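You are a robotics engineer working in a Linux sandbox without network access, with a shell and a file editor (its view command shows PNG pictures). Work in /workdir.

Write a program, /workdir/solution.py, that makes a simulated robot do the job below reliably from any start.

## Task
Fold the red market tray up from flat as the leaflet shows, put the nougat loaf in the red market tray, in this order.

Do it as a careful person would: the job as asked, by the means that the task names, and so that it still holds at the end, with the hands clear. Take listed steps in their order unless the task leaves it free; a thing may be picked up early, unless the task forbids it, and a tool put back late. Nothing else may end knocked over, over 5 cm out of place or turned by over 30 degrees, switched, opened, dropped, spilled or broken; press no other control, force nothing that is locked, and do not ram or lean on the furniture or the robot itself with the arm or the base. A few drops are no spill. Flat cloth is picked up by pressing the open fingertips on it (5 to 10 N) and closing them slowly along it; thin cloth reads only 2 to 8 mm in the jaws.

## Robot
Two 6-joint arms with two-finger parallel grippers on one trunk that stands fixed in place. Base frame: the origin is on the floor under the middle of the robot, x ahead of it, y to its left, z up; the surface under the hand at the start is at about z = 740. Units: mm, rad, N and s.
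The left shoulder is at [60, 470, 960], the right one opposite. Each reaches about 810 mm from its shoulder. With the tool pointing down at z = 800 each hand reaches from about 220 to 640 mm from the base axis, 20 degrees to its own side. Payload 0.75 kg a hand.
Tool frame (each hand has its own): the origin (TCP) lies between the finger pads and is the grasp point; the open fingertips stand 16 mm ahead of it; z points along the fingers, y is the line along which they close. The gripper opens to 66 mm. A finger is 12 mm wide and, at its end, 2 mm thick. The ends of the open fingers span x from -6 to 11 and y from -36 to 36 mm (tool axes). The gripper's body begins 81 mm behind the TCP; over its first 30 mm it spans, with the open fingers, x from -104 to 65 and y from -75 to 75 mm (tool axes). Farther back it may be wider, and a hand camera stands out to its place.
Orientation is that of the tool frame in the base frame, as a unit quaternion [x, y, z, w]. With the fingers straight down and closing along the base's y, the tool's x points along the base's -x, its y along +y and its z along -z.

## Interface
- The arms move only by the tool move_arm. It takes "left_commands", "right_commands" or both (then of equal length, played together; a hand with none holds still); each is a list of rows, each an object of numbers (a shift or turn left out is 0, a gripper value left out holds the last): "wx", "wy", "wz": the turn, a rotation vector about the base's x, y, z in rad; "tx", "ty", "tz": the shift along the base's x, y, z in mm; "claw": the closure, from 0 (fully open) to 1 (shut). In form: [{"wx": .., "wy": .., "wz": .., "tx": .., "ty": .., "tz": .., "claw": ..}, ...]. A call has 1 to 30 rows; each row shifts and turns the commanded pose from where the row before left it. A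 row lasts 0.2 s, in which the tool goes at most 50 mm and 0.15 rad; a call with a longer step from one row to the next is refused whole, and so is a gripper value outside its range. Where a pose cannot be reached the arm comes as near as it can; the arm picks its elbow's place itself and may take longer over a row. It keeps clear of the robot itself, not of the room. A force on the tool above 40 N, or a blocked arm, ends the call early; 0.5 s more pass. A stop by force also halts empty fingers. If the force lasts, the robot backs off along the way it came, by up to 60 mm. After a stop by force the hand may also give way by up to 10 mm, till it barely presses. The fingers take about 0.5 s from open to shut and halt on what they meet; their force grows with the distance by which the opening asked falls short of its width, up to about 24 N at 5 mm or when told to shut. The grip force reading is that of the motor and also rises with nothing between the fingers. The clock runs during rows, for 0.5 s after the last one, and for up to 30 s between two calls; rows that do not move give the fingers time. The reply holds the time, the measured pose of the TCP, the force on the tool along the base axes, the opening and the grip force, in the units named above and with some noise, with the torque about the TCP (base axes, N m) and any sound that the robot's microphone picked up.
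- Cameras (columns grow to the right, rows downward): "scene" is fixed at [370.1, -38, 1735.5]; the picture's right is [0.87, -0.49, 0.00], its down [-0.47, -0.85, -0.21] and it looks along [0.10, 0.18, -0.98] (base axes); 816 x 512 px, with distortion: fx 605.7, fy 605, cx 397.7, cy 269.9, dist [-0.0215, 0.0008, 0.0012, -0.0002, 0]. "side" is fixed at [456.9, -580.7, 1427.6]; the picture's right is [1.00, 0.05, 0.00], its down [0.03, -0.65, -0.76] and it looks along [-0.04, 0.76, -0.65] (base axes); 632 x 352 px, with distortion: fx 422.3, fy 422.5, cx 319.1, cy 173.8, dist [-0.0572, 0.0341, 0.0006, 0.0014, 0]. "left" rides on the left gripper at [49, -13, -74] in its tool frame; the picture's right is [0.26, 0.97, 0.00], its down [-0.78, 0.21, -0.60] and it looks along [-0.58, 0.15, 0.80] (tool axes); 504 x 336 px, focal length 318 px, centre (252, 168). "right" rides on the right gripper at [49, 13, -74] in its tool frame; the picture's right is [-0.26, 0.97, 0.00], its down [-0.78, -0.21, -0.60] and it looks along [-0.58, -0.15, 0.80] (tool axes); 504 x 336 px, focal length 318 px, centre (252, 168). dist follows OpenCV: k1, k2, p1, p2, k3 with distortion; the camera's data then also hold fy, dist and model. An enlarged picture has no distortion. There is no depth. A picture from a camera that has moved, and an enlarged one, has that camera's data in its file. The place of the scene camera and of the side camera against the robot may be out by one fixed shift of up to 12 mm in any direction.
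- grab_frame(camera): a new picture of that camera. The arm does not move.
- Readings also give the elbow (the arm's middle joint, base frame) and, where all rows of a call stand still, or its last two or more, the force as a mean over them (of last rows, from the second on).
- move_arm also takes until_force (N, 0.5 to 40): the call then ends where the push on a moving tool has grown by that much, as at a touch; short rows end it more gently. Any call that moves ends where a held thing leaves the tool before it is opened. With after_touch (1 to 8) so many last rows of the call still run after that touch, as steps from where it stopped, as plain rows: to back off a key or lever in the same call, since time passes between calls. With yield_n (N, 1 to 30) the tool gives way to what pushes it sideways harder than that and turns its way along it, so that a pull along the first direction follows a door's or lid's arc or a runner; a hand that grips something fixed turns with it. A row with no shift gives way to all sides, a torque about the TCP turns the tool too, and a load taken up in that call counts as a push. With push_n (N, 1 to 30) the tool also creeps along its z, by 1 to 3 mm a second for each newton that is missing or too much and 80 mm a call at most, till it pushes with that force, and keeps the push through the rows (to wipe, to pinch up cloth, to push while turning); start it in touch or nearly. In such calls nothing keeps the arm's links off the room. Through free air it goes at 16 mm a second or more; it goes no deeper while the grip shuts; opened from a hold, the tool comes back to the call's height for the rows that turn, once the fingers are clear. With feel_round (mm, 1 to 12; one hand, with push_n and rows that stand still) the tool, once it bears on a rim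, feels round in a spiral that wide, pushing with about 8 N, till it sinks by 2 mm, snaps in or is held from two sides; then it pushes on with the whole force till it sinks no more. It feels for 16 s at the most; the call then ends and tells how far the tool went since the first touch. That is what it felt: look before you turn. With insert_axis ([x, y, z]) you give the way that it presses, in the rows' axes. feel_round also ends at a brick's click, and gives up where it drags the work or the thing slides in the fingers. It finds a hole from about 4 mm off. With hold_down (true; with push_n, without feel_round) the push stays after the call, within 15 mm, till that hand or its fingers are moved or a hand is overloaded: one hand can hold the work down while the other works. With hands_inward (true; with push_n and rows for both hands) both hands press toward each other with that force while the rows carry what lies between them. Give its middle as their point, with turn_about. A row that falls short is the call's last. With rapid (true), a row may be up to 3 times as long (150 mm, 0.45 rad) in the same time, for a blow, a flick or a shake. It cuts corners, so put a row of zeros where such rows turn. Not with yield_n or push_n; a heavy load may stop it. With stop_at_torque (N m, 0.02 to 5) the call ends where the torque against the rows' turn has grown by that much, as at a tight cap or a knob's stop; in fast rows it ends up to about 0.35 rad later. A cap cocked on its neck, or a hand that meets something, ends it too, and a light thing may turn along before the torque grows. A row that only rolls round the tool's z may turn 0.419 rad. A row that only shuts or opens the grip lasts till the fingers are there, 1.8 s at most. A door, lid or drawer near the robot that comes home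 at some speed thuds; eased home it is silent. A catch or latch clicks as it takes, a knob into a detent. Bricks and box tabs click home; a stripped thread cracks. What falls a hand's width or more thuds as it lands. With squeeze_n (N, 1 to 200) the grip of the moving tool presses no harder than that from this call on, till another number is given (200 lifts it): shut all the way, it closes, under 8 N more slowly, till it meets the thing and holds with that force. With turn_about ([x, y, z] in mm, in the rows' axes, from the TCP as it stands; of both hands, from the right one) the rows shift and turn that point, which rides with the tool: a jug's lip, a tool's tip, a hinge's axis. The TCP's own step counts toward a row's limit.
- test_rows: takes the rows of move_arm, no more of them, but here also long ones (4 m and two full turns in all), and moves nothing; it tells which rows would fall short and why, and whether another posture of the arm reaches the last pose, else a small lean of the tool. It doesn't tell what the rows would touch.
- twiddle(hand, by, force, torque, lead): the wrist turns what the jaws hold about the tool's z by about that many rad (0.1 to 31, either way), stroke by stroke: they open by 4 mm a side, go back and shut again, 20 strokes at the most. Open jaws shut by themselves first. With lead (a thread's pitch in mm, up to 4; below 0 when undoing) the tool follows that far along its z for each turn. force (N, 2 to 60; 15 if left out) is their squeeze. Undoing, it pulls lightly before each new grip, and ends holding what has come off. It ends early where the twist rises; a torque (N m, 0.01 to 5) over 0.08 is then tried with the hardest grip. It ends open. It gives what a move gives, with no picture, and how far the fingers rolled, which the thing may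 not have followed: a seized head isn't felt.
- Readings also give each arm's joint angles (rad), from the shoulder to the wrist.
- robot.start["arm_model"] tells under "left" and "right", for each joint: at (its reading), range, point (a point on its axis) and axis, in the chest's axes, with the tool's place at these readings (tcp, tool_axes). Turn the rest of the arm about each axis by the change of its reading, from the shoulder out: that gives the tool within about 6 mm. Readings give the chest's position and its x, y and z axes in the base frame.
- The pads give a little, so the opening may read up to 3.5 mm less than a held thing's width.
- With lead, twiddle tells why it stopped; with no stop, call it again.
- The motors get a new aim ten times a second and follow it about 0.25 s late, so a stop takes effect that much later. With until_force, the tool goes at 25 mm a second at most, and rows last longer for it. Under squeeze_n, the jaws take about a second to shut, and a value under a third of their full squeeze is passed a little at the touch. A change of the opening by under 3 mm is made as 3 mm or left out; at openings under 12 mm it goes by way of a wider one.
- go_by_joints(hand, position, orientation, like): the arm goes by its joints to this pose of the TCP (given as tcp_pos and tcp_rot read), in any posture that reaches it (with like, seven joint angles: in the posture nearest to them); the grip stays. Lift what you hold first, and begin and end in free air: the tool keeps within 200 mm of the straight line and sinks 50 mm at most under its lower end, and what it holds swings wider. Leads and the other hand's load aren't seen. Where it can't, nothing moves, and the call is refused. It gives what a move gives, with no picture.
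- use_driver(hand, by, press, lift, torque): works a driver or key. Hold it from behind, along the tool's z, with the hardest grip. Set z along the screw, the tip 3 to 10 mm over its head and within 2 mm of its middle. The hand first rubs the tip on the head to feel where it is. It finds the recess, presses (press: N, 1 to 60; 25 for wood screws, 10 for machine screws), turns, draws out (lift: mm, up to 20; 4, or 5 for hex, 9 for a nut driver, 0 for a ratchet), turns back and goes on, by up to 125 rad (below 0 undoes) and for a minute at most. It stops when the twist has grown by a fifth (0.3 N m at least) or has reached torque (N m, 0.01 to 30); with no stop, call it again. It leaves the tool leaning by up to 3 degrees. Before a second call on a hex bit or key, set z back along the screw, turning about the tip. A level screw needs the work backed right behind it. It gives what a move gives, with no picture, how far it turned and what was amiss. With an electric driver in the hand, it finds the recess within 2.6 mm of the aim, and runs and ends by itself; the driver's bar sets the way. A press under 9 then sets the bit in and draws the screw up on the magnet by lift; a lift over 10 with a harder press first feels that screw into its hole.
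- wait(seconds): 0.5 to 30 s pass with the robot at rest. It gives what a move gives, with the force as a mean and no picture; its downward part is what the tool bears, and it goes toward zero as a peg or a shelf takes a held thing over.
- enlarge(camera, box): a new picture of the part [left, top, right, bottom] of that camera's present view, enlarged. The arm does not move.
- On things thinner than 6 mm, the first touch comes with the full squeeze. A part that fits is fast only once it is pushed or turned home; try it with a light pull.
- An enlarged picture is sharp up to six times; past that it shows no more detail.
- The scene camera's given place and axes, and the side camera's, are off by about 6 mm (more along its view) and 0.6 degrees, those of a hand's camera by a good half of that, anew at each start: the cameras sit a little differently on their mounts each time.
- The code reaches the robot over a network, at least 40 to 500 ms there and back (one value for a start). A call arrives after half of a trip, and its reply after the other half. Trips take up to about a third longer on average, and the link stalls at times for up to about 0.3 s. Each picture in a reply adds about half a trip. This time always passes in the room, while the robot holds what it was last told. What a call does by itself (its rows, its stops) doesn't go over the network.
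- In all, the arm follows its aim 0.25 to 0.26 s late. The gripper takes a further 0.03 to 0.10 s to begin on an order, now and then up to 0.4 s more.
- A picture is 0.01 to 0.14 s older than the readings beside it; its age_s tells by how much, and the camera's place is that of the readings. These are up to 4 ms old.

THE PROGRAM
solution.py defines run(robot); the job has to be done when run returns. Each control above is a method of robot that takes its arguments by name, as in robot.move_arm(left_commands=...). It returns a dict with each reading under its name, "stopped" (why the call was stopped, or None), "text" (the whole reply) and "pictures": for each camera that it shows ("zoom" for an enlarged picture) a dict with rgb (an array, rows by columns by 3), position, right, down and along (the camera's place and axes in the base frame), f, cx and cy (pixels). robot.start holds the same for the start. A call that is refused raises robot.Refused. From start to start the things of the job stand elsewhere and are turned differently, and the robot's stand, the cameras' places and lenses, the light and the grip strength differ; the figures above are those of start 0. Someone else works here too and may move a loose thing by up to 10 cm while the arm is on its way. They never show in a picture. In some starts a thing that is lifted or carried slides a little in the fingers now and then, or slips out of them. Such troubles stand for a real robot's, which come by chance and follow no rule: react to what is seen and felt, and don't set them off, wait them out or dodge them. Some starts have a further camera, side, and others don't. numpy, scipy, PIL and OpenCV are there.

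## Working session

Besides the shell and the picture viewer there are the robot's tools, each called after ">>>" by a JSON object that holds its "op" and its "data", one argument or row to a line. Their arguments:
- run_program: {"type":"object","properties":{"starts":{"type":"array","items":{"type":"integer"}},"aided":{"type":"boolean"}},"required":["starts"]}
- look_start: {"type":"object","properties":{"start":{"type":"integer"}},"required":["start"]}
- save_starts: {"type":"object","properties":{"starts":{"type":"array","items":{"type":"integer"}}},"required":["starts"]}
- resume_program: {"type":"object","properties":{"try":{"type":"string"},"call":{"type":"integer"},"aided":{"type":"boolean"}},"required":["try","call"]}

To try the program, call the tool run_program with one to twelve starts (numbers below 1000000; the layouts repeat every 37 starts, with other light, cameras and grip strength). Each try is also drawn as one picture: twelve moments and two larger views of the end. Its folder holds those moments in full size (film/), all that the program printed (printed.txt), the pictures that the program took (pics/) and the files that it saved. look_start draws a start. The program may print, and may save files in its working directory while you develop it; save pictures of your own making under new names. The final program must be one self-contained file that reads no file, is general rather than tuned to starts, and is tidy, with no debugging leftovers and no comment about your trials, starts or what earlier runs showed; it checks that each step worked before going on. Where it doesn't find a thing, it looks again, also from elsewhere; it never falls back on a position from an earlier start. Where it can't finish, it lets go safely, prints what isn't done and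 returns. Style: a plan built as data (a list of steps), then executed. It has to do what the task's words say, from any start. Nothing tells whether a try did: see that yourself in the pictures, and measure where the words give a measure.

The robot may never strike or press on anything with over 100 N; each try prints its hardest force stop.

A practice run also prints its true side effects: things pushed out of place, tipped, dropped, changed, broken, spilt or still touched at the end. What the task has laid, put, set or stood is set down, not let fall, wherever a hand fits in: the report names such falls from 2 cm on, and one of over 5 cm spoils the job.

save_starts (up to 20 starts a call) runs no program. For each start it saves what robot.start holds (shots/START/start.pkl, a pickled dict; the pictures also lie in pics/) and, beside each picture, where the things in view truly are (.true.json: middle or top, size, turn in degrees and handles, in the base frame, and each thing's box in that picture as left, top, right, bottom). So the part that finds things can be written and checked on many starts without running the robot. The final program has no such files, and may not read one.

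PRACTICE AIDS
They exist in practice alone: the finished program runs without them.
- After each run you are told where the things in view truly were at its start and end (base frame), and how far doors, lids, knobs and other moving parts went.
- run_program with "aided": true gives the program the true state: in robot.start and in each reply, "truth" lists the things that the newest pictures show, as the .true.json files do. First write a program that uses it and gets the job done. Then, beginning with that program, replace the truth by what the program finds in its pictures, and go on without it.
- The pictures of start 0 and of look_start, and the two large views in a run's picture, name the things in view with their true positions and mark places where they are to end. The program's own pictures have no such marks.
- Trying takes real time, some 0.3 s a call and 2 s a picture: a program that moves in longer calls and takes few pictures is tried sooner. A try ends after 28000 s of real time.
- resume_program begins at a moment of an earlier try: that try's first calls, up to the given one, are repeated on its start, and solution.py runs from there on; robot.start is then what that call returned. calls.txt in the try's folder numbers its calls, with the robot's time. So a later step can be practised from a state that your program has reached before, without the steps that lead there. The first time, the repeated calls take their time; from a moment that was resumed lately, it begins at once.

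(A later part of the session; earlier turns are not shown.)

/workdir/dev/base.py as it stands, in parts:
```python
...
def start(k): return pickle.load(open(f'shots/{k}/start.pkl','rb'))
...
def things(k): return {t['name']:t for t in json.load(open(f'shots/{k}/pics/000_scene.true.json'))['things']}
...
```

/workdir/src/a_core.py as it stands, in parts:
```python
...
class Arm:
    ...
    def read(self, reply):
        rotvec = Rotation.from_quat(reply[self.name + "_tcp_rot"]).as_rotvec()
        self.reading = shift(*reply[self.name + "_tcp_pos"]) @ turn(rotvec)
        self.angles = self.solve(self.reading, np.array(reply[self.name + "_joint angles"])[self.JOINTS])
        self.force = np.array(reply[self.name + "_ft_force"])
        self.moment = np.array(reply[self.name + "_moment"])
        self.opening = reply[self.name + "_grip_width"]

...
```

```bash
cd /workdir && cat src/d_plans.py
```

```text
# ---------------------------------------------------------------- ways to move the hands

# One way to do a thing: what the skill needs to know, the telling poses of the fingertips and
# states of the tray by which it is rated, and what counts against it beyond these.
Option = namedtuple("Option", "choice poses trays handicap", defaults=((), 0.0))
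Bite = namedtuple("Bite", "opening entry touch shut out")

RUN_UP = 40.0           # the fingers go straight in from this far back
WALL_LIMIT = 131.0      # as far as the creases round the floor go
EAR_TUCK = 148.0        # from where an ear springs back to square


def springs_back_to(angle):
    """Where a crease comes to rest after it has been folded to an angle."""
    return 0.66 * (angle - 14)


def run_up(pose):
    return pose @ shift(0, 0, -RUN_UP)


def on_panel(crease, angle, out, pitch, flip):
    """Fingertips so far out from a crease, with the jaws parallel to its panel folded to the angle."""
    return crease @ rot_x(90 - angle) @ shift(0, 0, out) @ rot_y(pitch) @ flip


def bite_of(crease, rest, angle, pitch, flip, least=8):
    """How to grip a flap that rests at one angle with jaws that stand at a steeper one.

    The lower finger goes in clear of the flap's edge, moves up to it and stays there while the
    jaws shut; the fingertips then hold the flap so far out from its crease."""
    gap, slope = HEIGHT * sin(angle - rest), np.tan(np.radians(angle - rest))
    lowest = 1 + 8 * sin(abs(pitch))

    def out_for(lower_finger):
        return max((lowest - lower_finger * cos(angle)) / sin(angle), least + lowest)

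    def tips(lower_finger, opening):
        return (crease @ rot_x(90 - angle) @ shift(0, lower_finger + opening / 2, out_for(lower_finger))
                @ rot_y(pitch) @ flip)

    depth = HEIGHT * cos(angle - rest) - out_for(-gap)
    opening = depth * slope + 22
    return Bite(opening, tips(-gap - 10, opening), tips(-gap - 1, opening), tips(-gap - 1, depth * slope + 4),
                HEIGHT - depth / cos(angle - rest) + 1)


def edged(tray, across, turned=0.0):
    """The tray, turned and moved along its own y."""
    return tray.moved([*carry(tray.pose @ rot_z(turned), vec(0, across, 0))[:2], tray.place[2] + turned])


def pinch_options(tray, ear):
    """One fingertip on the card beside the ear's crease, the other at the ear's edge."""
    level = tray.crease(ear, 68 * ear[2]) @ shift(0, OPEN / 2 - 53, -1)
    for flip in FLIPS:
        yield Option((level, flip), [level @ flip, level @ rot_x(-45) @ flip], [tray])


def lift_options(tray, ear):
    """Grip an ear that stands up a little, turn the blank by it if that helps, and raise its wall."""
    _, end, side = ear
    angle, shares = np.clip(tray[ear] + 26, 50, 75), np.r_[0, np.linspace(0, 1, 13), 0.8, 0.58]
    for turned, away in product((0, -35, 35), (0, 45)):
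        trays = [edged(tray, away * side * share * (i < 14), turned * (i > 0)).folded({("wall", side): 64 * share})
                 for i, share in enumerate(shares)]
        creases = [state.crease(ear, 70 * side) for state in trays]
        for flip, pitch in product(FLIPS, side * end * vec(5, 15, 25, 35)):
            bite = bite_of(creases[0], tray[ear], angle, pitch, flip)
            path = [on_panel(crease, angle - 5 * share, bite.out, pitch, flip) for crease, share in zip(creases, shares)]
            yield Option((bite, path, trays[-1].place), [run_up(bite.entry), bite.entry, *path[1:14:4]],
                         [tray, trays[1], trays[13]], abs(turned) / 250 + away / 900)


def bend_options(tray, wall):
    """Grip a long wall that stands up a little and fold it as far as it goes."""
    rest = tray[wall]
    angle = max(rest, np.clip(rest + 27, 55, 75))
    angles = np.r_[np.linspace(angle, WALL_LIMIT, 12), springs_back_to(WALL_LIMIT) + 5]
    for away, along in product((0, 45), (0, 55, -55)):
        trays = [edged(tray, away * wall[1] * min(1, i / 9)).folded({wall: a}) for i, a in enumerate(angles)]
        creases = [state.crease(wall, along) for state in trays]
        for flip, pitch in product(FLIPS, (0, 25, -25)):
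            bite = bite_of(creases[0], rest, angle, pitch, flip, 22 if rest > 45 else 14)
            path = [on_panel(crease, a, bite.out, pitch, flip) for crease, a in zip(creases, angles)]
            yield Option((bite, path, trays[-1].place), [run_up(bite.entry), bite.entry, path[5], path[8], path[11]],
                         [tray, trays[-1]], away / 900 + abs(along) / 1000)


def hold_options(tray, end):
    """Grip the near wall, leaning away from the end that is worked on."""
    wall = "wall", 1
    crease = tray.crease(wall, -45 * end)
    for pitch in (25, 35):
        grips = [on_panel(crease, angle, 22, pitch * end, FLIPS[end < 0]) for angle in (max(tray[wall], 84), 91)]
        yield Option(grips, [run_up(grips[0]), *grips], [tray])


def tuck_options(tray, ear):
    """Grip an ear of a standing wall from above and turn it in."""
    _, end, side = ear
    wall = "wall", side
    states = [(tray[wall], tray[ear]), *((86, a) for a in np.linspace(tray[ear], EAR_TUCK, 18)),
              (82, springs_back_to(EAR_TUCK) + 4)]
    creases = [tray.folded({wall: angle}).crease(ear, 70 * side) for angle, _ in states]
    for flip in FLIPS:
        path = [on_panel(crease, angle, 33, 90 * side * end, flip) for crease, (_, angle) in zip(creases, states)]
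        yield Option(path, [run_up(path[0]), *path[::3]], [tray])


def crease_options(tray, end):
    """Grip a flat inner wall, crease the narrow top behind it and start the outer wall."""
    names = [(name, end) for name in ("outer", "top", "inner")]
    flat = tray.folded(dict.fromkeys(names, 0))
    for flip in FLIPS:
        bite = bite_of(flat.crease(names[2]), 20, 50, 0, flip)

        def holding(*angles, flip=flip, out=bite.out):
            return on_panel(flat.folded(dict(zip(names, angles))).crease(names[2]), angles[2], out, 0, flip)

        yield Option((bite, holding), [run_up(bite.entry), bite.entry, holding(0, 150, -38), holding(46, 90, -21)], [tray])


def roll_options(tray, end):
    """Push the outer wall up with one finger, then roll the inner wall over and down with the other."""
    frame = tray.pose @ rot_z(90 - 90 * end)

    def pushing(angle, off=1):
        touch = vec(HALF_LENGTH + 38 * cos(angle) + off * sin(angle), 0, 1 + 38 * sin(angle) - off * cos(angle))
        return frame @ shift(*touch) @ rot_y(45) @ shift(-OPEN / 2, 0, 0) @ rot_z(90), OPEN

    def rolling(angle, lean):
        upright = tray.folded({("outer", end): 90, ("top", end): 90, ("inner", end): angle - 90})
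        touch = carry(inverse(frame) @ upright.placed()["inner", end], vec(end * (INNER_CREASE + 26), 0, 0))
        opening = (HALF_LENGTH + 1.5 - touch[0]) / cos(lean)
        return frame @ shift(*touch) @ rot_y(lean) @ shift(opening / 2, 0, 0) @ rot_z(90), opening

    stations = [pushing(min(tray["outer", end], 35), 10), *map(pushing, (40, 60, 70, 80, 90)),
                *map(rolling, (69, 95, 115, 135, 155, 170, 180), (45, 35, 25, 14, 5, 0, 0))]
    for flip in FLIPS:
        ways = [Way(pose @ flip, opening=opening) for pose, opening in stations]
        yield Option(ways, [run_up(ways[0].pose), *(way.pose for way in ways[::3])], [tray])


def square_options(tray, wall):
    """Grip a long wall of the closed tray and set it upright."""
    for flip, pitch in product(FLIPS, (0, 25, -25)):
        poses = [on_panel(tray.crease(wall), angle, 22, pitch, flip) for angle in (tray[wall], 93)]
        yield Option(poses, [run_up(poses[0]), *poses])


def route_to(start, goal):
    """Closely spaced places on the straight way from one place to another."""
    change = np.subtract(goal, start)
    return np.linspace(start, goal, int(max(np.linalg.norm(change[:2]) / 15, abs(change[2]) / 6)) + 2)


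def along_route(grips, route):
    """Options for taking a thing along a route by one of these grips, which are given in its frame."""
    for grip in grips:
        path = on_table(route) @ grip
        yield Option(path, [run_up(path[0]), *path[::len(path) // 5 + 1], path[-1]])


def floor_grips():
    """Open fingertips on the middle of the tray's floor."""
    return [shift(0, 0, 1 + 7 * sin(lean)) @ rot_z(heading) @ rot_y(-lean) @ DOWN
            for lean in (0, 15, 28) for heading in range(0, 360, 30)]


def wall_grips(tray):
    """Jaws on a long wall that stands up."""
    return [inverse(tray.pose) @ on_panel(tray.crease(wall), tray[wall], 22, pitch, flip)
            for wall in WALLS if tray[wall] > 60 for pitch in (0, 22, -22) for flip in FLIPS]


def loaf_grips():
    """Jaws on the long sides of the loaf, at its middle."""
    return [shift(0, 0, 13) @ rot_y(pitch) @ flip for pitch in (0, 15, -15, 28, -28, 38, -38) for flip in FLIPS]
```

```bash
cd /workdir && cat src/e_job.py src/f_plan.py
```

```text
# ---------------------------------------------------------------- the job

def downward(newtons):
    return vec(0, 0, -newtons)


class Scene:
    """The robot, and what it has seen of the tray and the room."""

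    def __init__(self, robot):
        self.rig = Rig(robot)
        self.room = self.rig.room
        self.left, self.right = self.rig.left, self.rig.right
        self.tray = Tray([400, 100, 90] + [0] * len(CREASES))
        self.misfit = np.inf

    def arm_at(self, end):
        """The tray lies across the table with its end 1 on the left and its side 1 near the robot."""
        return self.left if end == 1 else self.right

    def park(self, *arms):
        self.rig.travel({arm: shift(300, 430 * arm.side, 945) @ DOWN for arm in arms}, OPEN, squeeze_n=200)

    def survey(self):
        """Find the flat blank, the leaflet, the table's edge and the loaf in the whole scene."""
        view = self.rig.scene_view()
        blank, cover = search_tray(view, self.tray, np.arange(0, 180, 4))
        if cover < 0.5:
            raise Failed("the blank is not to be seen")
        self.tray = fit_outline([view], blank, np.r_[10, 10, 4, np.zeros(len(CREASES))], (0, 0), (8, 5, 3, 3)).tray
        leaflet, quality = find_leaflet(view, self.tray)
        self.room.leaflet = leaflet if quality > 0.4 else None
        self.room.near_edge = find_near_edge(view)
        loaf, contrast = find_loaf(view, LOAF_GROUND)
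        self.room.loaf = loaf if contrast > LOAF_CONTRAST else None

    def viewpoints(self, arm):
        """Varied poses of the fingertips from which the hand's camera sees the blank."""
        centre = self.tray.pose[:3, 3]
        x, y, _ = centre - arm.points[1]
        for yaw, roll, pitch in ((0, 0, 0), (65, -10, 15), (35, 25, -5), (0, 0, 28), (-35, -25, -5), (-70, 15, 15)):
            for share in (1, 0.8, 0.6, 0.4):
                tool = (rot_z(np.degrees(np.arctan2(y, x)) + arm.side * yaw * share) @ rot_x(arm.side * roll)
                        @ rot_y(pitch * share - 25 * (1 - share)) @ DOWN)
                tool[:3, 3] = centre - carry(tool @ arm.mount, vec(0, -29, 290))
                tips = tool @ shift(*TIP)
                if arm.strain(tips, self.room) < 1 and tips[2, 3] > TABLE + 65:
                    yield tips
                    break

    def calibrate(self):
        """Learn from the flat blank what the joint readings and the cameras' places are off by."""
        sights = []
        for arm in (self.left, self.right):
            for tips in self.viewpoints(arm):
                self.rig.travel({arm: tips})
                sights.append(sight_of(arm, self.rig.hand_view(arm), self.tray))
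            self.park(arm)
        mounts = {arm: arm.mount for arm in (self.left, self.right)}
        places, self.misfit = calibrate([self.left, self.right], mounts, [(self.tray, [s for s in sights if s])])
        self.tray = self.tray.moved(places[0])
        self.park(self.left, self.right)
        view = self.rig.scene_view(self.tray.pose[:3, 3], 230)
        self.rig.scene_error += fit_outline([view], self.tray, 0, (10, 0.01), (60, 40, 20, 12, 8, 5, 3)).cameras[0]

    def get_ready(self):
        self.park(self.left, self.right)
        self.survey()
        self.calibrate()
        self.survey()
        if self.room.loaf is None:
            self.locate_loaf()

    def watch(self, arm, centre, distance=400, slope=50):
        """Take a picture of a place with a hand's camera, from the side of that hand."""
        options = []
        for heading, lean in product((-90, -70, -50), (slope - 28, slope - 38)):
            tool = rot_z(heading * arm.side) @ rot_y(-lean) @ DOWN
            tool[:3, 3] = centre - carry(tool @ arm.mount, vec(0, -0.15, 1) * distance)
            options.append(Option(tool @ shift(*TIP), [tool @ shift(*TIP)]))
        self.rig.travel({arm: self.easiest(arm, options)}, OPEN, squeeze_n=200)
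        return self.rig.hand_view(arm)

    def look(self, arm, *creases):
        """See where the tray is now and how it is folded; these creases have been worked on."""
        centre = self.tray.pose[:3, 3]
        views = [self.watch(arm, centre), self.rig.scene_view(centre, 250)]
        self.tray = read_tray(views, self.tray, creases)

    def rate(self, arm, options, motions):
        """For each option and each motion of the tray, how awkward that would be: up to 1 will do."""
        crowding = {id(tray): tray for option in options for tray in option.trays}
        crowding = {key: self.crowding(tray, motions) for key, tray in crowding.items()}
        return np.array([np.max([arm.strain(motions[:, None] @ option.poses, self.room).max(axis=1),
                                 *(crowding[id(tray)] for tray in option.trays)], axis=0) + option.handicap
                         for option in options])

    def crowding(self, tray, motions):
        return (50 - self.room.clearance(carry(motions, tray.rim()[0][::6, 1])).min(axis=1)) / 40

    def easiest(self, arm, options):
        """The choice of the first option that is easy enough, else that of the easiest."""
        options = list(options)
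        return options[np.maximum(self.rate(arm, options, np.eye(4)[None])[:, 0], 0.75).argmin()].choice

    def handier(self, options):
        return min((self.left, self.right), key=lambda arm: self.rate(arm, options, np.eye(4)[None]).min())

    def stations(self):
        """A grid of places to which the tray might be moved; only a standing wall lets it be turned."""
        yaws = (80, 90, 100) if wall_grips(self.tray) else self.tray.place[2:]
        return grid(np.arange(self.room.near_edge + 90, 480, 14), np.arange(-50, 330, 35), yaws)

    def strain_at(self, places, needs):
        """How awkward it would be with the tray at each of these places to meet all needs (arm, options)."""
        motions = on_table(places.reshape(-1, 3)) @ inverse(self.tray.pose)
        strains = [self.rate(arm, list(options), motions).min(axis=0) for arm, options in needs]
        return np.max(strains, axis=0).reshape(places.shape[:-1])

    def best_station(self, needs, later):
        """Where the tray had best be for the needs, and if possible for later ones; and the strain there."""
        places, here = self.stations(), self.tray.place
        halfway = on_table((places + here).reshape(-1, 3) / 2) @ inverse(self.tray.pose)
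        strains = np.maximum(self.strain_at(places, needs), self.crowding(self.tray, halfway).reshape(places.shape[:-1]))
        cost = (np.maximum(strains, 0.8) + maximum_filter(strains, (3, 1, 1)) / 3
                + np.linalg.norm((places - here)[..., :2], axis=-1) / 2000 + np.abs(places[..., 2] - 90) / 200)
        if later:
            cost += np.minimum(self.strain_at(places, later), 1.2) / 2
        return places.reshape(-1, 3)[cost.argmin()], strains.flat[cost.argmin()]


class Hands(Scene):
    """Single moves of the hands."""

    def approach(self, arm, pose, opening, squeeze=200):
        """Travel to a place behind the pose, along the fingers, and go in."""
        self.rig.travel({arm: self.rig.aloft(run_up(pose))}, opening, squeeze_n=squeeze)
        self.rig.move({arm: [Way(run_up(pose))]}, free=True)
        self.rig.move({arm: [Way(pose)]}, step=12)

    def shut(self, arm, *poses):
        """Go through the poses and shut the jaws at the last; tells whether they hold card."""
        self.rig.move({arm: [*map(Way, poses), Way(poses[-1], opening=0)]}, rest=3)
        return arm.opening > 0.4

    def release(self, arm, pose, opening):
        """Go to the pose, open the jaws there and draw the fingers off."""
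        self.rig.move({arm: [Way(pose), Way(pose), Way(pose, opening=opening), Way(pose),
                             Way(pose @ shift(0, 0, -RUN_UP - 10))]})

    def let_up(self, arm, opening=None):
        """Take the load off the fingertips where they are, then lift them."""
        tips, arm.aim = arm.tips, arm.tool
        self.rig.move({arm: [Way(tips), Way(shift(0, 0, 3) @ tips, opening=opening), Way(shift(0, 0, 12) @ tips),
                             Way(shift(0, 0, 70) @ tips)]})

    def drag(self, arm, path):
        """Press the fingertips on the blank and pull it along."""
        self.approach(arm, path[0], 56)
        pull = path[-1, :3, 3] - path[0, :3, 3]
        force = downward(9) + 2.5 * pull / (np.linalg.norm(pull) + 2)
        self.rig.move({arm: [Way(path[0], downward(9))] + [Way(pose, force) for pose in path[1:]]}, rest=2)
        aim = path[-1]
        for _ in range(3):
            miss = difference(path[-1], arm.tips) * (1, 1, 0, 0, 0, 1)
            if np.linalg.norm(miss[:2]) > 4 or abs(miss[5]) > 0.04:
                aim = displaced(aim, miss)
                self.rig.move({arm: [Way(aim, force)]}, step=10, rest=1)
        self.let_up(arm)

    def slide(self, arm, path):
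        """Take the tray by a long wall and slide it along."""
        self.approach(arm, path[0], 30)
        if self.shut(arm, path[0]):
            self.rig.move({arm: [Way(shift(0, 0, 1) @ pose) for pose in path]})
            self.release(arm, path[-1], 30)
        else:
            self.release(arm, path[0], 30)

    def move_tray(self, goal):
        grips = wall_grips(self.tray)
        options = list(along_route(grips or floor_grips(), route_to(self.tray.place, goal)))
        arm = self.handier(options)
        (self.slide if grips else self.drag)(arm, self.easiest(arm, options))
        self.tray = self.tray.moved(goal)
        self.look(arm)

    def make_room(self, list_needs, now=None):
        """Move the tray till so many of the needs, which are listed anew for each place of it, can be met."""
        for _ in range(4):
            needs = list_needs()
            here = self.strain_at(self.tray.place, needs[:now])
            if here < 0.97 and self.tray.place[0] > self.room.near_edge + 75:
                return
            goal, there = self.best_station(needs[:now], needs[now or len(needs):])
            if here < there + 0.08 and self.tray.place[0] > self.room.near_edge + 75:
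                return
            self.move_tray(goal)


class Job(Hands):
    """The steps of the job."""

    def pinch_ear(self, arm, ear, press=13):
        """Start a flat ear: one fingertip holds the card down, the other lifts the ear's edge."""
        level, flip = self.easiest(arm, pinch_options(self.tray, ear))
        force = downward(press)
        self.approach(arm, shift(0, 0, 10) @ level @ rot_x(3) @ flip, OPEN)
        self.rig.move({arm: [Way(level @ rot_x(3) @ flip), Way(level @ rot_x(3) @ flip, force)]}, step=4)
        for roll in np.arange(2.3, -1, -0.35):
            tips = level @ rot_x(roll)
            self.rig.move({arm: [Way(tips @ flip, force)]})
            if arm.moment @ level[:3, 0] > -0.01 * press:
                break
        self.rig.move({arm: [Way(tips @ flip, force, 44)]}, rest=5, squeeze_n=7)
        pivot = tips @ shift(0, arm.opening / 2, 0)
        self.rig.move({arm: [Way(pivot @ rot_x(-tilt) @ flip, force) for tilt in np.arange(0, 46, 2.5)]},
                      point=TIP + vec(0, flip[1, 1] * arm.opening / 2, 0))
        self.let_up(arm, OPEN)
        self.tray[ear] = 22

    def seize(self, arm, bite):
        self.approach(arm, bite.entry, bite.opening)
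        return self.shut(arm, bite.touch, bite.touch, bite.shut)

    def lift_wall(self, arm, ear):
        bite, path, place = self.easiest(arm, lift_options(self.tray, ear))
        if not self.seize(arm, bite):
            return self.release(arm, bite.shut, 30)
        self.rig.move({arm: [Way(pose) for pose in path[:-2]]}, rest=12)
        self.rig.move({arm: [Way(path[-2])]}, step=15)
        self.release(arm, path[-1], 36)
        self.tray = self.tray.moved(place).folded({("wall", ear[2]): 30})

    def bend_wall(self, arm, wall):
        bite, path, place = self.easiest(arm, bend_options(self.tray, wall))
        if not self.seize(arm, bite):
            return self.release(arm, bite.shut, 30)
        self.rig.move({arm: [Way(pose) for pose in path[:-1]]}, rest=1)
        self.rig.wait(5)
        self.release(arm, path[-1], 30)
        self.tray = self.tray.moved(place).folded({wall: 72})

    def wall_needs(self, ear):
        """What is left to do to raise the wall of this ear."""
        tray, wall, needs = self.tray, ("wall", ear[2]), []
        if tray[wall] < 18:
            if tray[ear] < 13:
                needs.append(pinch_options(tray, ear))
                tray = tray.folded({ear: 24})
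            needs.append(lift_options(tray, ear))
            tray = tray.folded({wall: 30})
        return [(self.left, list(options)) for options in (*needs, bend_options(tray, wall))]

    def walls_up(self):
        return sum(self.tray[wall] > 71 for wall in WALLS)

    def next_ear(self):
        """The ear by which to go on: the one furthest along, or else the first that is easy, the far wall first."""
        ears = [("ear", end, side) for side in (-1, 1) for end in (1, -1) if self.tray["wall", side] <= 71]
        needs = {ear: self.wall_needs(ear) for ear in ears}
        strains = {}
        for ear in ears:
            if len(needs[ear]) < 3:
                strains[ear] = len(needs[ear]) - 9
        for ear in ears:
            if min(strains.values(), default=9) > 0.95:
                strains[ear] = max(self.strain_at(self.stations(), [need]).min() for need in needs[ear])
        return min(strains, key=strains.get)

    def raise_wall(self):
        """Do the next thing towards a long wall: start an ear, lift the wall by it, or fold the wall."""
        ear = self.next_ear()
        wall, left_to_do = ("wall", ear[2]), len(self.wall_needs(ear))
        self.make_room(lambda: self.wall_needs(ear), 1)
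        if left_to_do == 3:
            self.pinch_ear(self.left, ear)
        elif left_to_do == 2:
            self.lift_wall(self.left, ear)
        else:
            self.bend_wall(self.left, wall)
        self.look(self.left, wall, ("ear", 1, ear[2]), ("ear", -1, ear[2]))

    def end_needs(self, end):
        """All that is still to be done at an end."""
        worker, tray = self.arm_at(end), self.tray
        work = [*(tuck_options(tray, ear) for ear in self.loose_ears(end)), crease_options(tray, end),
                roll_options(tray.folded({("outer", end): 21}), end)]
        return [(self.arm_at(-end), list(hold_options(tray, end))), *((worker, list(options)) for options in work)]

    def hold(self, end):
        """Grip the near wall with the hand from the other end; gives that grip, and the one that sets it upright."""
        self.make_room(lambda: self.end_needs(end))
        holder = self.arm_at(-end)
        grips = self.easiest(holder, hold_options(self.tray, end))
        self.approach(holder, grips[0], 30)
        if not self.shut(holder, grips[0]):
            self.release(holder, grips[0], 30)
            self.look(holder, *WALLS)
            raise Missed("the near wall")
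        self.rig.move({holder: [Way(grips[0], downward(5))]})
        self.look(self.arm_at(end))
        return grips

    def let_go(self, holder, grip):
        self.release(holder, grip, 26)
        self.look(holder, *WALLS)

    def loose_ears(self, end):
        return [ear for ear in (("ear", end, 1), ("ear", end, -1)) if self.tray[ear] < 70]

    def tuck_ears(self, end):
        arm, (grip, _) = self.arm_at(end), self.hold(end)
        for ear in self.loose_ears(end):
            path = self.easiest(arm, tuck_options(self.tray, ear))
            self.approach(arm, path[0], 34)
            if self.shut(arm, path[0]):
                self.rig.move({arm: [Way(pose) for pose in path[1:-1]]})
                self.rig.wait(4)
                self.release(arm, path[-1], 20)
                self.tray[ear] = 85
            else:
                self.release(arm, path[0], 34)
            self.look(arm, ear)
        self.let_go(self.arm_at(-end), grip)

    def crease_end(self, end, grip):
        """Crease the top of a flat end and start its outer wall. The holder lifts the tray for the grip."""
        arm, holder, move = self.arm_at(end), self.arm_at(-end), self.rig.move
        bite, holding = self.easiest(arm, crease_options(self.tray, end))
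        inward = -end * self.tray.pose[:3, 0]
        move({holder: [Way(grip), Way(shift(0, 0, 30) @ grip)]}, step=10)
        self.approach(arm, bite.entry, bite.opening)
        move({holder: [Way(shift(0, 0, 15) @ grip), Way(grip), Way(grip, downward(5))],
              arm: [Way(bite.entry), *[Way(bite.touch)] * 3, Way(bite.shut), Way(bite.shut, opening=0)]}, rest=2)
        if arm.opening < 0.4:
            return self.release(arm, bite.shut, 30)
        for top, inner, push in ((48, 12, 3), (63, 12, 7), (78, 12, 10), (135, -35, 8), (150, -38, 7)):
            move({arm: [Way(holding(0, top, inner), push * inward + downward(3))],
                  holder: [Way(grip, -push * inward + downward(5))]}, step=6, rest=2)
        self.rig.wait(3)
        move({arm: [Way(holding(0, top, inner)) for top, inner in ((130, -32), (110, -26), (95, -21))]
              + [Way(holding(outer, 90, -21)) for outer in range(6, 50, 10)], holder: [Way(grip, downward(5))]}, rest=8)
        self.release(arm, holding(21, 90, -21), 30)
        self.tray = self.tray.folded({("outer", end): 21, ("top", end): 88, ("inner", end): -21})

    def roll_end(self, end, upright):
        arm, holder = self.arm_at(end), self.arm_at(-end)
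        ways = self.easiest(arm, roll_options(self.tray, end))
        self.approach(arm, ways[0].pose, OPEN)
        self.rig.follow(arm, ways[1:3])
        self.rig.move({holder: [Way(upright, downward(5))]}, rest=2)
        self.rig.follow(arm, ways[3:])
        pose = ways[-1].pose
        for _ in range(4):
            self.rig.move({arm: [Way(pose, downward(2), 0)]}, rest=8, squeeze_n=5)
            self.rig.move({arm: [Way(pose, downward(2), 14)]}, rest=4)
        self.release(arm, pose, 20)
        self.tray = self.tray.folded({("outer", end): 89, ("top", end): 86, ("inner", end): 94, ("wall", 1): 89,
                                      ("wall", -1): 84, ("ear", end, 1): 90, ("ear", end, -1): 90})

    def close_end(self, end):
        arm, (grip, upright) = self.arm_at(end), self.hold(end)
        flap = [(name, end) for name in ("outer", "top", "inner")]
        if self.tray["outer", end] < 15:
            self.crease_end(end, grip)
            self.look(arm, *flap)
        if self.tray["outer", end] >= 15:
            self.roll_end(end, upright)
            self.look(arm, *flap, *WALLS)
            grip = upright
        self.let_go(self.arm_at(-end), grip)

    def end_closed(self, end):
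        return self.tray["outer", end] > 80 and self.tray["top", end] + self.tray["inner", end] > 170

    def locate_loaf(self):
        """Find the loaf in the scene, else from the hand, and then see it from close by."""
        arm = self.right
        place, contrast = find_loaf(self.rig.scene_view(), LOAF_GROUND)
        for x, y in ((470, -250), (470, -80), (400, 100)):
            if contrast < LOAF_CONTRAST:
                place, contrast = find_loaf(self.watch(arm, vec(x, y, TABLE), 400, 35), LOAF_GROUND)
        if contrast < LOAF_CONTRAST:
            raise Failed("the loaf is not to be seen")
        self.room.loaf = place

    def grip_loaf(self, grip):
        """Come down on the loaf after a last look at it and shut the jaws gently; gives where it was."""
        arm, place = self.right, self.room.loaf
        self.rig.travel({arm: on_table(place) @ grip @ shift(0, 0, -130)}, OPEN)
        seen, contrast = find_loaf(self.rig.hand_view(arm), around(place, 24, 3))
        if contrast < LOAF_CONTRAST or np.abs(seen - place).max() > 15:
            raise Missed("the loaf")
        pose = on_table(seen) @ grip
        self.rig.move({arm: [Way(pose @ shift(0, 0, -55))]}, free=True)
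        self.rig.move({arm: [Way(pose)]}, step=12)
        self.rig.move({arm: [Way(pose, opening=0)]}, rest=7, squeeze_n=5)
        if abs(arm.opening - LOAF[1]) > 6:
            self.release(arm, pose, OPEN)
            raise Missed("the loaf")
        return seen

    def loaf_aside(self):
        x, y, _ = carry(on_table(self.room.loaf), np.r_[LOAF_CORNERS, (LOAF_CORNERS + np.roll(LOAF_CORNERS, 1, 0)) / 2]).T
        return np.all((y < -232) | (y < -160) & (x > 470))

    def clear_loaf(self):
        """Slide the loaf to the right, out of the way of the tray."""
        arm, place = self.right, self.room.loaf
        goal = vec(512, -245, place[2] + wrap(90 - place[2], 180))
        grip = inverse(on_table(place)) @ self.easiest(arm, along_route(loaf_grips(), route_to(place, goal)))[0]
        try:
            path = on_table(route_to(self.grip_loaf(grip), goal)) @ grip
            self.rig.move({arm: [Way(pose, downward(-2)) for pose in path]}, rest=2)
            arm.aim = arm.tool
            self.release(arm, arm.tips, OPEN)
        finally:
            self.park(arm)
            self.locate_loaf()

    def square_walls(self):
        """Set the long walls upright; the ears in the closed ends hold them there."""
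        for wall in WALLS:
            if self.tray[wall] < 86:
                options = list(square_options(self.tray, wall))
                arm = self.handier(options)
                grip, upright = self.easiest(arm, options)
                self.approach(arm, grip, 26)
                self.shut(arm, grip)
                self.rig.move({arm: [Way(upright)]}, rest=6)
                self.release(arm, upright, 20)
                self.tray[wall] = 89
                self.look(arm, wall)

    def loaf_is_in(self):
        corners = carry(inverse(self.tray.pose) @ on_table(self.room.loaf), LOAF_CORNERS)
        return np.all(np.abs(corners[:, :2]) < (HALF_LENGTH - 3, HALF_WIDTH))

    def put_loaf(self):
        """Lift the loaf just over the walls and set it down on the tray's floor."""
        arm, weight, over = self.right, downward(-3.2), shift(0, 0, HEIGHT + 14)
        self.park(self.left, arm)
        self.locate_loaf()
        place = self.room.loaf
        place[2] += wrap(self.tray.place[2] - place[2], 360) - wrap(self.tray.place[2] - place[2], 180)
        grip = inverse(on_table(place)) @ self.easiest(arm, along_route(loaf_grips(), route_to(place, self.tray.place)))[0]
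        try:
            place = self.grip_loaf(grip)
            self.rig.move({arm: [Way(over @ on_table(place) @ grip, weight)]}, step=15)
            self.rig.move({arm: [Way(over @ pose, weight) for pose in on_table(route_to(place, self.tray.place)) @ grip]},
                          free=True)
            goal = shift(0, 0, CARD) @ self.tray.pose @ grip
            self.rig.move({arm: [Way(shift(0, 0, 25) @ goal, weight)]}, step=12, free=True)
            self.rig.move({arm: [Way(goal, weight), Way(goal, downward(2))]}, step=6, rest=2)
            arm.aim = arm.tool
            self.rig.move({arm: [Way(arm.tips), Way(arm.tips, opening=62), Way(arm.tips), Way(over @ arm.tips)]}, step=15)
        finally:
            self.park(arm)
            self.locate_loaf()


# ---------------------------------------------------------------- the plan

Step = namedtuple("Step", "name do done tries")

PLAN = [
    Step("find the blank and the loaf", Job.get_ready, lambda job: job.misfit < 3, 3),
    Step("move the loaf out of the way", Job.clear_loaf, Job.loaf_aside, 4),
    Step("raise the first long wall", Job.raise_wall, lambda job: job.walls_up() >= 1, 10),
    Step("raise the second long wall", Job.raise_wall, lambda job: job.walls_up() == 2, 10),
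    Step("turn in the right ears", lambda job: job.tuck_ears(-1), lambda job: not job.loose_ears(-1), 3),
    Step("turn in the left ears", lambda job: job.tuck_ears(1), lambda job: not job.loose_ears(1), 3),
    Step("close the left end", lambda job: job.close_end(1), lambda job: job.end_closed(1), 4),
    Step("close the right end", lambda job: job.close_end(-1), lambda job: job.end_closed(-1), 4),
    Step("set the long walls upright", Job.square_walls, lambda job: min(job.tray[wall] for wall in WALLS) > 85, 2),
    Step("put the loaf in the tray", Job.put_loaf, Job.loaf_is_in, 4),
]


def carry_out(job, step):
    for _ in range(step.tries):
        if step.done(job):
            return
        try:
            step.do(job)
        except Missed as missed:
            print(f"{step.name}: missed {missed}")
    if not step.done(job):
        raise Failed("it did not work")
```

```bash
cd /workdir && cat dev/mk.py dev/dbg.py dev/base.py dev/C dev/mont.py; ls dev runs | head -150
```

```text
"""mk.py 'code of run' [RUN STATE]"""
import sys,glob,pickle,zlib,base64,re,os,numpy as np
open('/workdir/solution.py','w').write('def run(robot): pass\n')
os.chdir('/workdir'); src=''.join(open(f).read() for f in sorted(glob.glob('src/[a-y]_*.py')))+open('dev/dbg.py').read(); st='STATE=None\n'
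if len(sys.argv)>2:
    d=sorted(glob.glob('runs/'+sys.argv[2]+'*/'+sys.argv[3]+'.state'))[-1]; k=int(re.search(r'start(\d+)',d).group(1)); s0=pickle.load(open(f'shots/{k}/start.pkl','rb'))
    for c in s0['pictures'].values(): c['rgb']=c['rgb'].shape
    s=open(d).read(); st='inf=np.inf\nSTATE='+s+'\nSTART0='+repr(base64.b64encode(zlib.compress(pickle.dumps(s0))))+'\n'; print(d,eval(s,dict(inf=0))['calls'])
a=sys.argv[1]
body=open('dev/'+a+'.py').read() if os.path.exists('dev/'+a+'.py') else 'def run(robot):\n    global CHEAT\n    job=begin(robot); '+a+'\n'
out=src+st+body; compile(out,'s','exec'); open('solution.py','w').write(out)
import time,pickle,inspect,traceback
np.set_printoptions(precision=1, suppress=True, linewidth=200)
LOG=open('log.txt','w'); T0=time.time(); CHEAT=False
def log(*a): print(*a,file=LOG,flush=True)
def truth(job): return {t['name'].replace('red market tray','').strip():t for t in job.rig.reply.get('truth',[])}
def true_tray(job):
    T=truth(job)
    if '' not in T: return None
    t=T['']; y=job.tray.values[2]; y=y+wrap(t['yaw']-y,180); tr=Tray([*t['centre'][:2],y]+[0]*12); fl=1 if abs(wrap(y-t['yaw']))<90 else -1
    for k in CREASES: tr[k]=np.nan
    for n,x in T.items():
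        if 'now' not in x: continue
        e=fl*(1 if 'right' in n else -1); s=fl*(-1 if 'front' in n else 1)
        k=('ear',e,s) if 'ear' in n else ('outer',e) if 'outer' in n else ('top',e) if 'top' in n else ('inner',e) if 'inner' in n else ('wall',s)
        tr[k]=x['now']
    return tr
def nm(k): return k[0][0]+''.join('+-'[i<0] for i in k[1:])
def st(tr): return '@%.0f,%.0f/%.0f '%tuple(tr.values[:3])+' '.join('%s=%.0f'%(nm(k),tr[k]) for k in CREASES if abs(tr[k])>1.5)
def change(job):
    tr=true_tray(job)
    if tr is None: return ''
    old=getattr(job,'_old',Tray([0]*15)); out=[]
    if np.abs(tr.place-old.place).max()>1.5: out.append('@%.0f,%.0f/%.0f'%tuple(tr.place)); old.values[:3]=tr.place
    for k in CREASES:
        if abs(tr[k]-old[k])>1.5: out.append('%s=%.0f'%(nm(k),tr[k])); old[k]=tr[k]
    job._old=old; tl=truth(job)['']['tilt']
    return ' '.join(out)+(' tilt%d'%tl if tl else '')
def side(job,rad=130,cam='side'):
    if cam not in job.rig.robot.start['pictures']: return
    c=job.rig.robot.start['pictures'][cam]; x,y,z=carry(inverse(camera_pose(c)),job.tray.pose[:3,3]+[0,0,30]); H,W=c['rgb'].shape[:2]; hh=min(rad*c['f']/z,H/2); hw=hh*W/H
    u=np.clip(c['cx']+c['f']*x/z,hw,W-hw); v=np.clip(c['cy']+c['f']*y/z,hh,H-hh); job.rig.take(job.rig.robot.enlarge(camera=cam,box=[int(u-hw),int(v-hh),int(u+hw),int(v+hh)]))
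def save(job,name):
    L=lambda v:None if v is None else np.asarray(v).tolist()
    s=dict(arms={a.name:{k:getattr(a,k).tolist() for k in('zero','slack','mount','command','aim')} for a in job.rig.arms.values()},scene=job.rig.scene_error.tolist(),tray=job.tray.values.tolist(),calls=job.rig.robot.n,
           room={k:L(v) for k,v in vars(job.room).items()},job={k:v for k,v in vars(job).items() if k in KEEP})
    open(name+'.state','w').write(repr(s)); log('## saved',name,'call',job.rig.robot.n,'real %.0f'%(time.time()-T0),'sim %.0f'%job.rig.robot.t)
KEEP=('misfit','closed')
class Count:
    def __init__(s,r,n=0,start=None): s.r=r; s.n=n; s.t=0; s.start=start or r.start; s.Refused=r.Refused
    def __getattr__(s,k):
        def f(**kw):
            s.n+=1; r=getattr(s.r,k)(**kw); s.t=r.get('time',s.t)
            for l in r['text'].split('\n'):
                if l.strip() and not l.startswith(('time','left_','right_','chest','truth','left joints allow','right joints allow')) and k in('move_arm','wait'): log('   TEXT',s.n,l[:150])
            return r
        return f
_move=Rig.move
def _logged(s,paths,*a,**k):
    ok=_move(s,paths,*a,**k); job=s.job
    names=[f.function for f in inspect.stack(0)[1:5] if f.function not in('<lambda>','carry_out','run')]
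    I=inverse(job.tray.pose); out=''
    for arm in paths:
        e=difference(I@arm.tips,I@arm.aim@shift(*TIP))
        out+=' %s e%s r%s F%s w%.1f'%(arm.name[0],e[:3].round().astype(int).tolist(),np.degrees(e[3:]).round().astype(int).tolist(),(I[:3,:3]@arm.force).round().astype(int).tolist(),arm.opening)
    log('  ',s.robot.n,'<'.join(names[:2]),out.replace(', ',','),'|',change(job))
    return ok
Rig.move=_logged
_read=read_tray
def read_tray(views,expected,creases):
    job=JOB; tr=_read(views,expected,creases); t=true_tray(job)
    pickle.dump(dict(views=[(v.rgb.astype('u1'),v.pose,v.focal,v.centre) for v in views],expected=expected.values,creases=creases,truth=None if t is None else t.values),open('look%03d.pkl'%job.rig.robot.n,'wb'))
    log('LOOK',job.rig.robot.n,st(tr))
    if t is not None:
        d=Tray(np.nan_to_num(tr.values-t.values)); log('   off',d.place,' '.join('%s%+.0f'%(nm(k),d[k]) for k in CREASES if abs(d[k])>3))
        if CHEAT: tr=Tray(np.where(np.isnan(t.values),tr.values,t.values))
    return tr
class Dev(Job):
    def easiest(s,arm,options):
        o=list(options); r=s.rate(arm,o,np.eye(4)[None])[:,0]; i=np.maximum(r,.75).argmin(); who=inspect.stack(0)[1].function
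        if who!='watch' or r[i]>1: log(' *',who,arm.name,'option',i,'strain %.2f'%(r[i]-o[i].handicap))
        return o[i].choice
    def move_tray(s,goal): log(' * to',goal); super().move_tray(goal)
    def survey(s):
        super().survey(); t=true_tray(s); log('SURVEY',st(s.tray),t and s.tray.place-t.place,vars(s.room),'misfit',s.misfit); s.loafoff()
    def loafoff(s):
        t=truth(s).get('nougat loaf')
        if t and s.room.loaf is not None: d=s.room.loaf-[*t['centre'][:2],t['yaw']]; d[2]=wrap(d[2],180); log('LOAF',s.room.loaf,'off',d,'z',t['centre'][2],'tilt',t['tilt'])
    def locate_loaf(s): super().locate_loaf(); s.loafoff()
    def grip_loaf(s,grip): r=super().grip_loaf(grip); log('SEEN',r); s.loafoff(); return r
def begin(robot):
    global JOB
    if STATE is None: job=Dev(Count(robot))
    else:
        import base64,zlib
        s0=pickle.loads(zlib.decompress(base64.b64decode(START0)))
        for c in s0['pictures'].values(): c['rgb']=np.zeros(c['rgb'],'u1')
        job=Dev(Count(robot,STATE['calls'],s0))
        for a in job.rig.arms.values():
            for k,v in STATE['arms'][a.name].items(): setattr(a,k,np.array(v))
        for k,v in STATE['room'].items(): setattr(job.room,k,np.array(v) if isinstance(v,list) else v)
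        vars(job).update(STATE['job'])
        job.rig.scene_error=np.array(STATE['scene']); job.tray=Tray(STATE['tray']); job.rig.take(robot.start)
    job.rig.job=JOB=job
    return job
def play(job,first=0,last=99):
    for i,step in list(enumerate(PLAN))[first:last+1]:
        log('#### STEP',i,step.name)
        try: carry_out(job,step)
        except Exception: log(traceback.format_exc()[-900:]); save(job,'fail'); print('FAILED',step.name); return
        save(job,'s%d'%i)
    print('finished',st(job.tray))
import glob,pickle,os
os.chdir('/workdir')
exec(''.join(open(f).read() for f in sorted(glob.glob('src/[a-y]_*.py'))))
np.set_printoptions(precision=2, suppress=True, linewidth=200)
def start(k): return pickle.load(open(f'shots/{k}/start.pkl','rb'))
import json
def things(k): return {t['name']:t for t in json.load(open(f'shots/{k}/pics/000_scene.true.json'))['things']}
def view0(k):
    c=start(k)['pictures']['scene']; K=np.array([[c['f'],0,c['cx']-.5],[0,c['fy'],c['cy']-.5],[0,0,1.]]); K2=K.copy(); K2[1,1]=c['f']
    return View(dict(c,rgb=cv2.undistort(np.ascontiguousarray(c['rgb']),K,np.array(c['dist']),None,K2)),camera_pose(c))
#!/bin/bash
# C RUN [pattern]: log without free travel lines
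cd /workdir; d=$(ls -d runs/${1}*/ | tail -1); echo $d; grep -vE '^   [0-9]+ (travel|approach<[a-z_]+ )[^|]*\| *$' $d/log.txt | grep -E "${2:-.}" | cut -c1-${3:-170}
"""mont.py RUN SUBSTRING COLS WIDTH [slice] -> dev/a.png"""
import sys,glob,numpy as np,cv2
from PIL import Image
d=sorted(glob.glob('/workdir/runs/'+(sys.argv[1] if sys.argv[1]!='-' else '')+'*/'))[-1]
fs=[f for f in sorted(glob.glob(d+'pics/*.png')) if any(s in f.split('/')[-1] for s in sys.argv[2].split(','))]
if len(sys.argv)>5: fs=eval('fs['+sys.argv[5]+']')
cols,W=int(sys.argv[3]),int(sys.argv[4]); H=W*2//3; ims=[]
for f in fs:
    im=Image.open(f).convert('RGB'); k=min(W/im.width,H/im.height); c=Image.new('RGB',(W,H)); c.paste(im.resize((int(im.width*k),int(im.height*k)),Image.LANCZOS)); a=np.array(c)
    cv2.putText(a,f.split('/')[-1][:-4],(2,14),0,.5,(255,255,0),1); ims.append(a)
while len(ims)%cols: ims.append(ims[0]*0)
Image.fromarray(np.vstack([np.hstack(ims[k:k+cols]) for k in range(0,len(ims),cols)])).save('/workdir/dev/a.png'); print(d,len(fs))
dev:
C
L
a.png
an1.py
an2.py
b.png
base.py
dbg.py
e1.py
e10.py
e11.py
e12.py
e13.py
e14.py
e15.py
e16.py
e17.py
e18.py
e19.py
e2.py
e20.py
e21.py
e22.py
e23.py
e24.py
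e25.py
e26.py
e27.py
e28.py
e29.py
e3.py
e30.py
e4.py
e5.py
e6.py
e7.py
e8.py
e9.py
fit1.py
fit2.py
flap.py
kin.py
lib0.py
lib1.py
lib2.py
mk.py
mont.py
pnp.py
q1.py
q2.py
q3.py
q4.py
q5.py
q6.py
q7.py
q8.py
reach.py
rect.py
rooms.json
s0.png
s1.png
s2.png
sheet.py
src_old
t1.py
t2.py
t3.py
t4.py
top.py
v1.py

runs:
003_start14
004_start0
005_start1
006_start1
007_start1
007_start21
008_start28
009_start25
010_start3
011_start3
012_start28
013_start28
014_start28
015_start1
016_start1
016_start9
017_start1
018_start1
019_start1
020_start1
021_start1
022_start1
023_start1
024_start1
025_start1
026_start1
027_start1
028_start1
029_start1
030_start1
031_start1
032_start1
033_start1
034_start1
035_start1
036_start1
037_start1
038_start1
039_start1
040_start1
041_start1
042_start1
043_start1
044_start1
045_start1
046_start1
047_start1
048_start1
049_start1
050_start1
051_start0
```

```bash
cd /workdir && dev/C 051 | head -40; python3 - <<'E'
exec(open('dev/base.py').read())
R=json.load(open('dev/rooms.json'))
for k in range(37):
    t=things(k); tr=t.get('red market tray'); lo=t.get('nougat loaf')
    print(k, tr and (np.round(tr['centre'][:2]).tolist(),round(tr['yaw'])), lo and (np.round(lo['centre'][:2]).tolist(),round(lo['yaw'])), 'side' in start(k)['pictures'], R[str(k)] if isinstance(R,dict) else R[k])
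E
```

```text
runs/051_start0/
#### STEP 0 find the blank and the loaf
   1 travel<park  l e[-1,-1,-1] r[0,0,0] F[0,-3,0] w66.0 r e[1,-1,5] r[0,0,0] F[1,-4,1] w66.0 | @428,219/83
SURVEY @441,223/83  [13.2  3.8 -0.3] {'near_edge': 268.0, 'leaflet': array([714., 198.,  20.]), 'loaf': array([ 457.5, -129. ,  166.5])} misfit inf
LOAF [ 457.5 -129.   166.5] off [10.5  3.  -0.5] z 757.0 tilt 0
SURVEY @431,221/83  [3.5 1.6 0.4] {'near_edge': 260.0, 'leaflet': array([704., 199.,  20.]), 'loaf': array([ 451.5, -130.5,  167. ])} misfit 0.5161483639813685
LOAF [ 451.5 -130.5  167. ] off [4.5 1.5 0. ] z 757.0 tilt 0
## saved s0 call 19 real 48 sim 53
#### STEP 1 move the loaf out of the way
 * clear_loaf right option 0 strain 0.48
LOAF [ 451.5 -130.5  167. ] off [4.5 1.5 0. ] z 757.0 tilt 0
 * clear_loaf right option 0 strain 0.48
LOAF [ 451.5 -130.5  167. ] off [4.5 1.5 0. ] z 757.0 tilt 0
 * clear_loaf right option 0 strain 0.48
LOAF [ 451.5 -130.5  167. ] off [4.5 1.5 0. ] z 757.0 tilt 0
 * clear_loaf right option 0 strain 0.48
LOAF [ 451.5 -130.5  167. ] off [4.5 1.5 0. ] z 757.0 tilt 0
Traceback (most recent call last):
  File "solution.py", line 1523, in play
    try: carry_out(job,step)
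         ~~~~~~~~~^^^^^^^^^^
  File "solution.py", line 1425, in carry_out
    raise Failed("it did not work")
<run_path>.Failed: it did not work
## saved fail call 43 real 106 sim 142
0 ([428.0, 219.0], 83) ([447.0, -132.0], -13) True {'leaflet': [714.0, 198.0, 20.0], 'edge': 272.0}
1 ([423.0, 8.0], 100) ([489.0, -341.0], -178) True {'leaflet': [619.0, -11.0, 16.0], 'edge': 256.0}
2 ([466.0, 177.0], 82) ([441.0, -196.0], 140) True {'leaflet': [695.0, 271.0, 15.0], 'edge': 300.0}
3 ([466.0, 37.0], -51) ([435.0, -216.0], -169) True {'leaflet': [684.0, 146.0, -5.0], 'edge': 308.0}
4 ([522.0, 216.0], -167) ([416.0, -117.0], -87) True {'leaflet': [729.0, 78.0, -2.0], 'edge': 248.0}
5 ([321.0, 20.0], -123) ([466.0, -218.0], 158) True {'leaflet': [603.0, 53.0, -8.0], 'edge': 190.0}
6 ([328.0, 19.0], -53) ([451.0, -222.0], -77) True {'leaflet': [573.0, 46.0, 16.0], 'edge': 190.0}
7 ([392.0, 112.0], 84) ([441.0, -232.0], -27) True {'leaflet': [539.0, 58.0, 1.0], 'edge': 190.0}
8 ([533.0, 230.0], -124) ([417.0, -96.0], -137) True {'leaflet': [773.0, 149.0, -8.0], 'edge': 312.0}
9 ([430.0, 102.0], -115) ([545.0, -157.0], -141) True {'leaflet': [684.0, -5.0, 1.0], 'edge': 264.0}
10 ([281.0, 128.0], 98) ([425.0, -168.0], -6) True {'leaflet': [526.0, 130.0, 9.0], 'edge': 190.0}
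11 ([506.0, 218.0], -77) ([406.0, -44.0], -112) True {'leaflet': [664.0, 129.0, -7.0], 'edge': 256.0}
12 ([376.0, 142.0], -114) ([464.0, -132.0], -154) True {'leaflet': [624.0, 211.0, 14.0], 'edge': 260.0}
13 ([453.0, 226.0], 94) ([417.0, -118.0], -123) True {'leaflet': [619.0, 205.0, -6.0], 'edge': 212.0}
14 ([383.0, 44.0], 89) ([412.0, -231.0], 118) True {'leaflet': [602.0, -9.0, 2.0], 'edge': 220.0}
15 ([357.0, 121.0], -90) ([488.0, -121.0], -82) True {'leaflet': [674.0, 6.0, 6.0], 'edge': 212.0}
16 ([382.0, 244.0], 87) ([465.0, -109.0], 34) True {'leaflet': [555.0, 188.0, 14.0], 'edge': 190.0}
17 ([474.0, 145.0], -74) ([440.0, -203.0], -6) True {'leaflet': [698.0, 164.0, -3.0], 'edge': 256.0}
18 ([473.0, 57.0], -62) ([422.0, -140.0], -167) True {'leaflet': [643.0, 45.0, 11.0], 'edge': 204.0}
19 ([459.0, 73.0], -93) ([440.0, -218.0], 73) True {'leaflet': [591.0, 165.0, 7.0], 'edge': 212.0}
20 ([295.0, 176.0], -104) ([408.0, -107.0], -6) True {'leaflet': [484.0, 268.0, -4.0], 'edge': 190.0}
21 ([461.0, 35.0], -82) ([606.0, -270.0], -165) True {'leaflet': [750.0, 82.0, 10.0], 'edge': 296.0}
22 ([465.0, 173.0], 98) ([566.0, -189.0], -109) True {'leaflet': [702.0, 83.0, 15.0], 'edge': 272.0}
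23 ([411.0, 105.0], 61) ([424.0, -120.0], -1) True {'leaflet': [615.0, 149.0, -3.0], 'edge': 220.0}
24 ([468.0, 9.0], -114) ([517.0, -221.0], 104) True {'leaflet': [663.0, 105.0, -8.0], 'edge': 240.0}
25 ([443.0, 285.0], 132) ([445.0, -241.0], 144) True {'leaflet': [686.0, 16.0, 3.0], 'edge': 216.0}
26 ([432.0, 225.0], -97) ([450.0, -135.0], -28) True {'leaflet': [729.0, -12.0, 11.0], 'edge': 276.0}
27 ([411.0, 106.0], -105) ([494.0, -146.0], 50) True {'leaflet': [581.0, 232.0, 1.0], 'edge': 190.0}
28 ([445.0, 103.0], 170) ([440.0, -219.0], -110) True {'leaflet': [734.0, -14.0, -1.0], 'edge': 252.0}
29 ([362.0, 38.0], 42) ([421.0, -206.0], 105) True {'leaflet': [637.0, 145.0, -12.0], 'edge': 212.0}
30 ([476.0, 214.0], 108) ([420.0, -169.0], 17) True {'leaflet': [616.0, 230.0, 12.0], 'edge': 260.0}
31 ([303.0, 160.0], 92) ([395.0, -249.0], -75) True {'leaflet': [500.0, 116.0, 13.0], 'edge': 190.0}
32 ([489.0, 109.0], 91) ([567.0, -191.0], 57) True {'leaflet': [689.0, -89.0, 9.0], 'edge': 364.0}
33 ([401.0, 69.0], 48) ([466.0, -238.0], -103) True {'leaflet': [615.0, 60.0, 9.0], 'edge': 376.0}
34 ([435.0, 42.0], -107) ([479.0, -307.0], -102) True {'leaflet': [612.0, 156.0, -13.0], 'edge': 248.0}
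35 ([520.0, 212.0], -88) ([432.0, -51.0], 165) True {'leaflet': [657.0, 295.0, -5.0], 'edge': 264.0}
36 ([424.0, 136.0], -72) ([554.0, -160.0], 88) True {'leaflet': [743.0, 93.0, -1.0], 'edge': 264.0}
```

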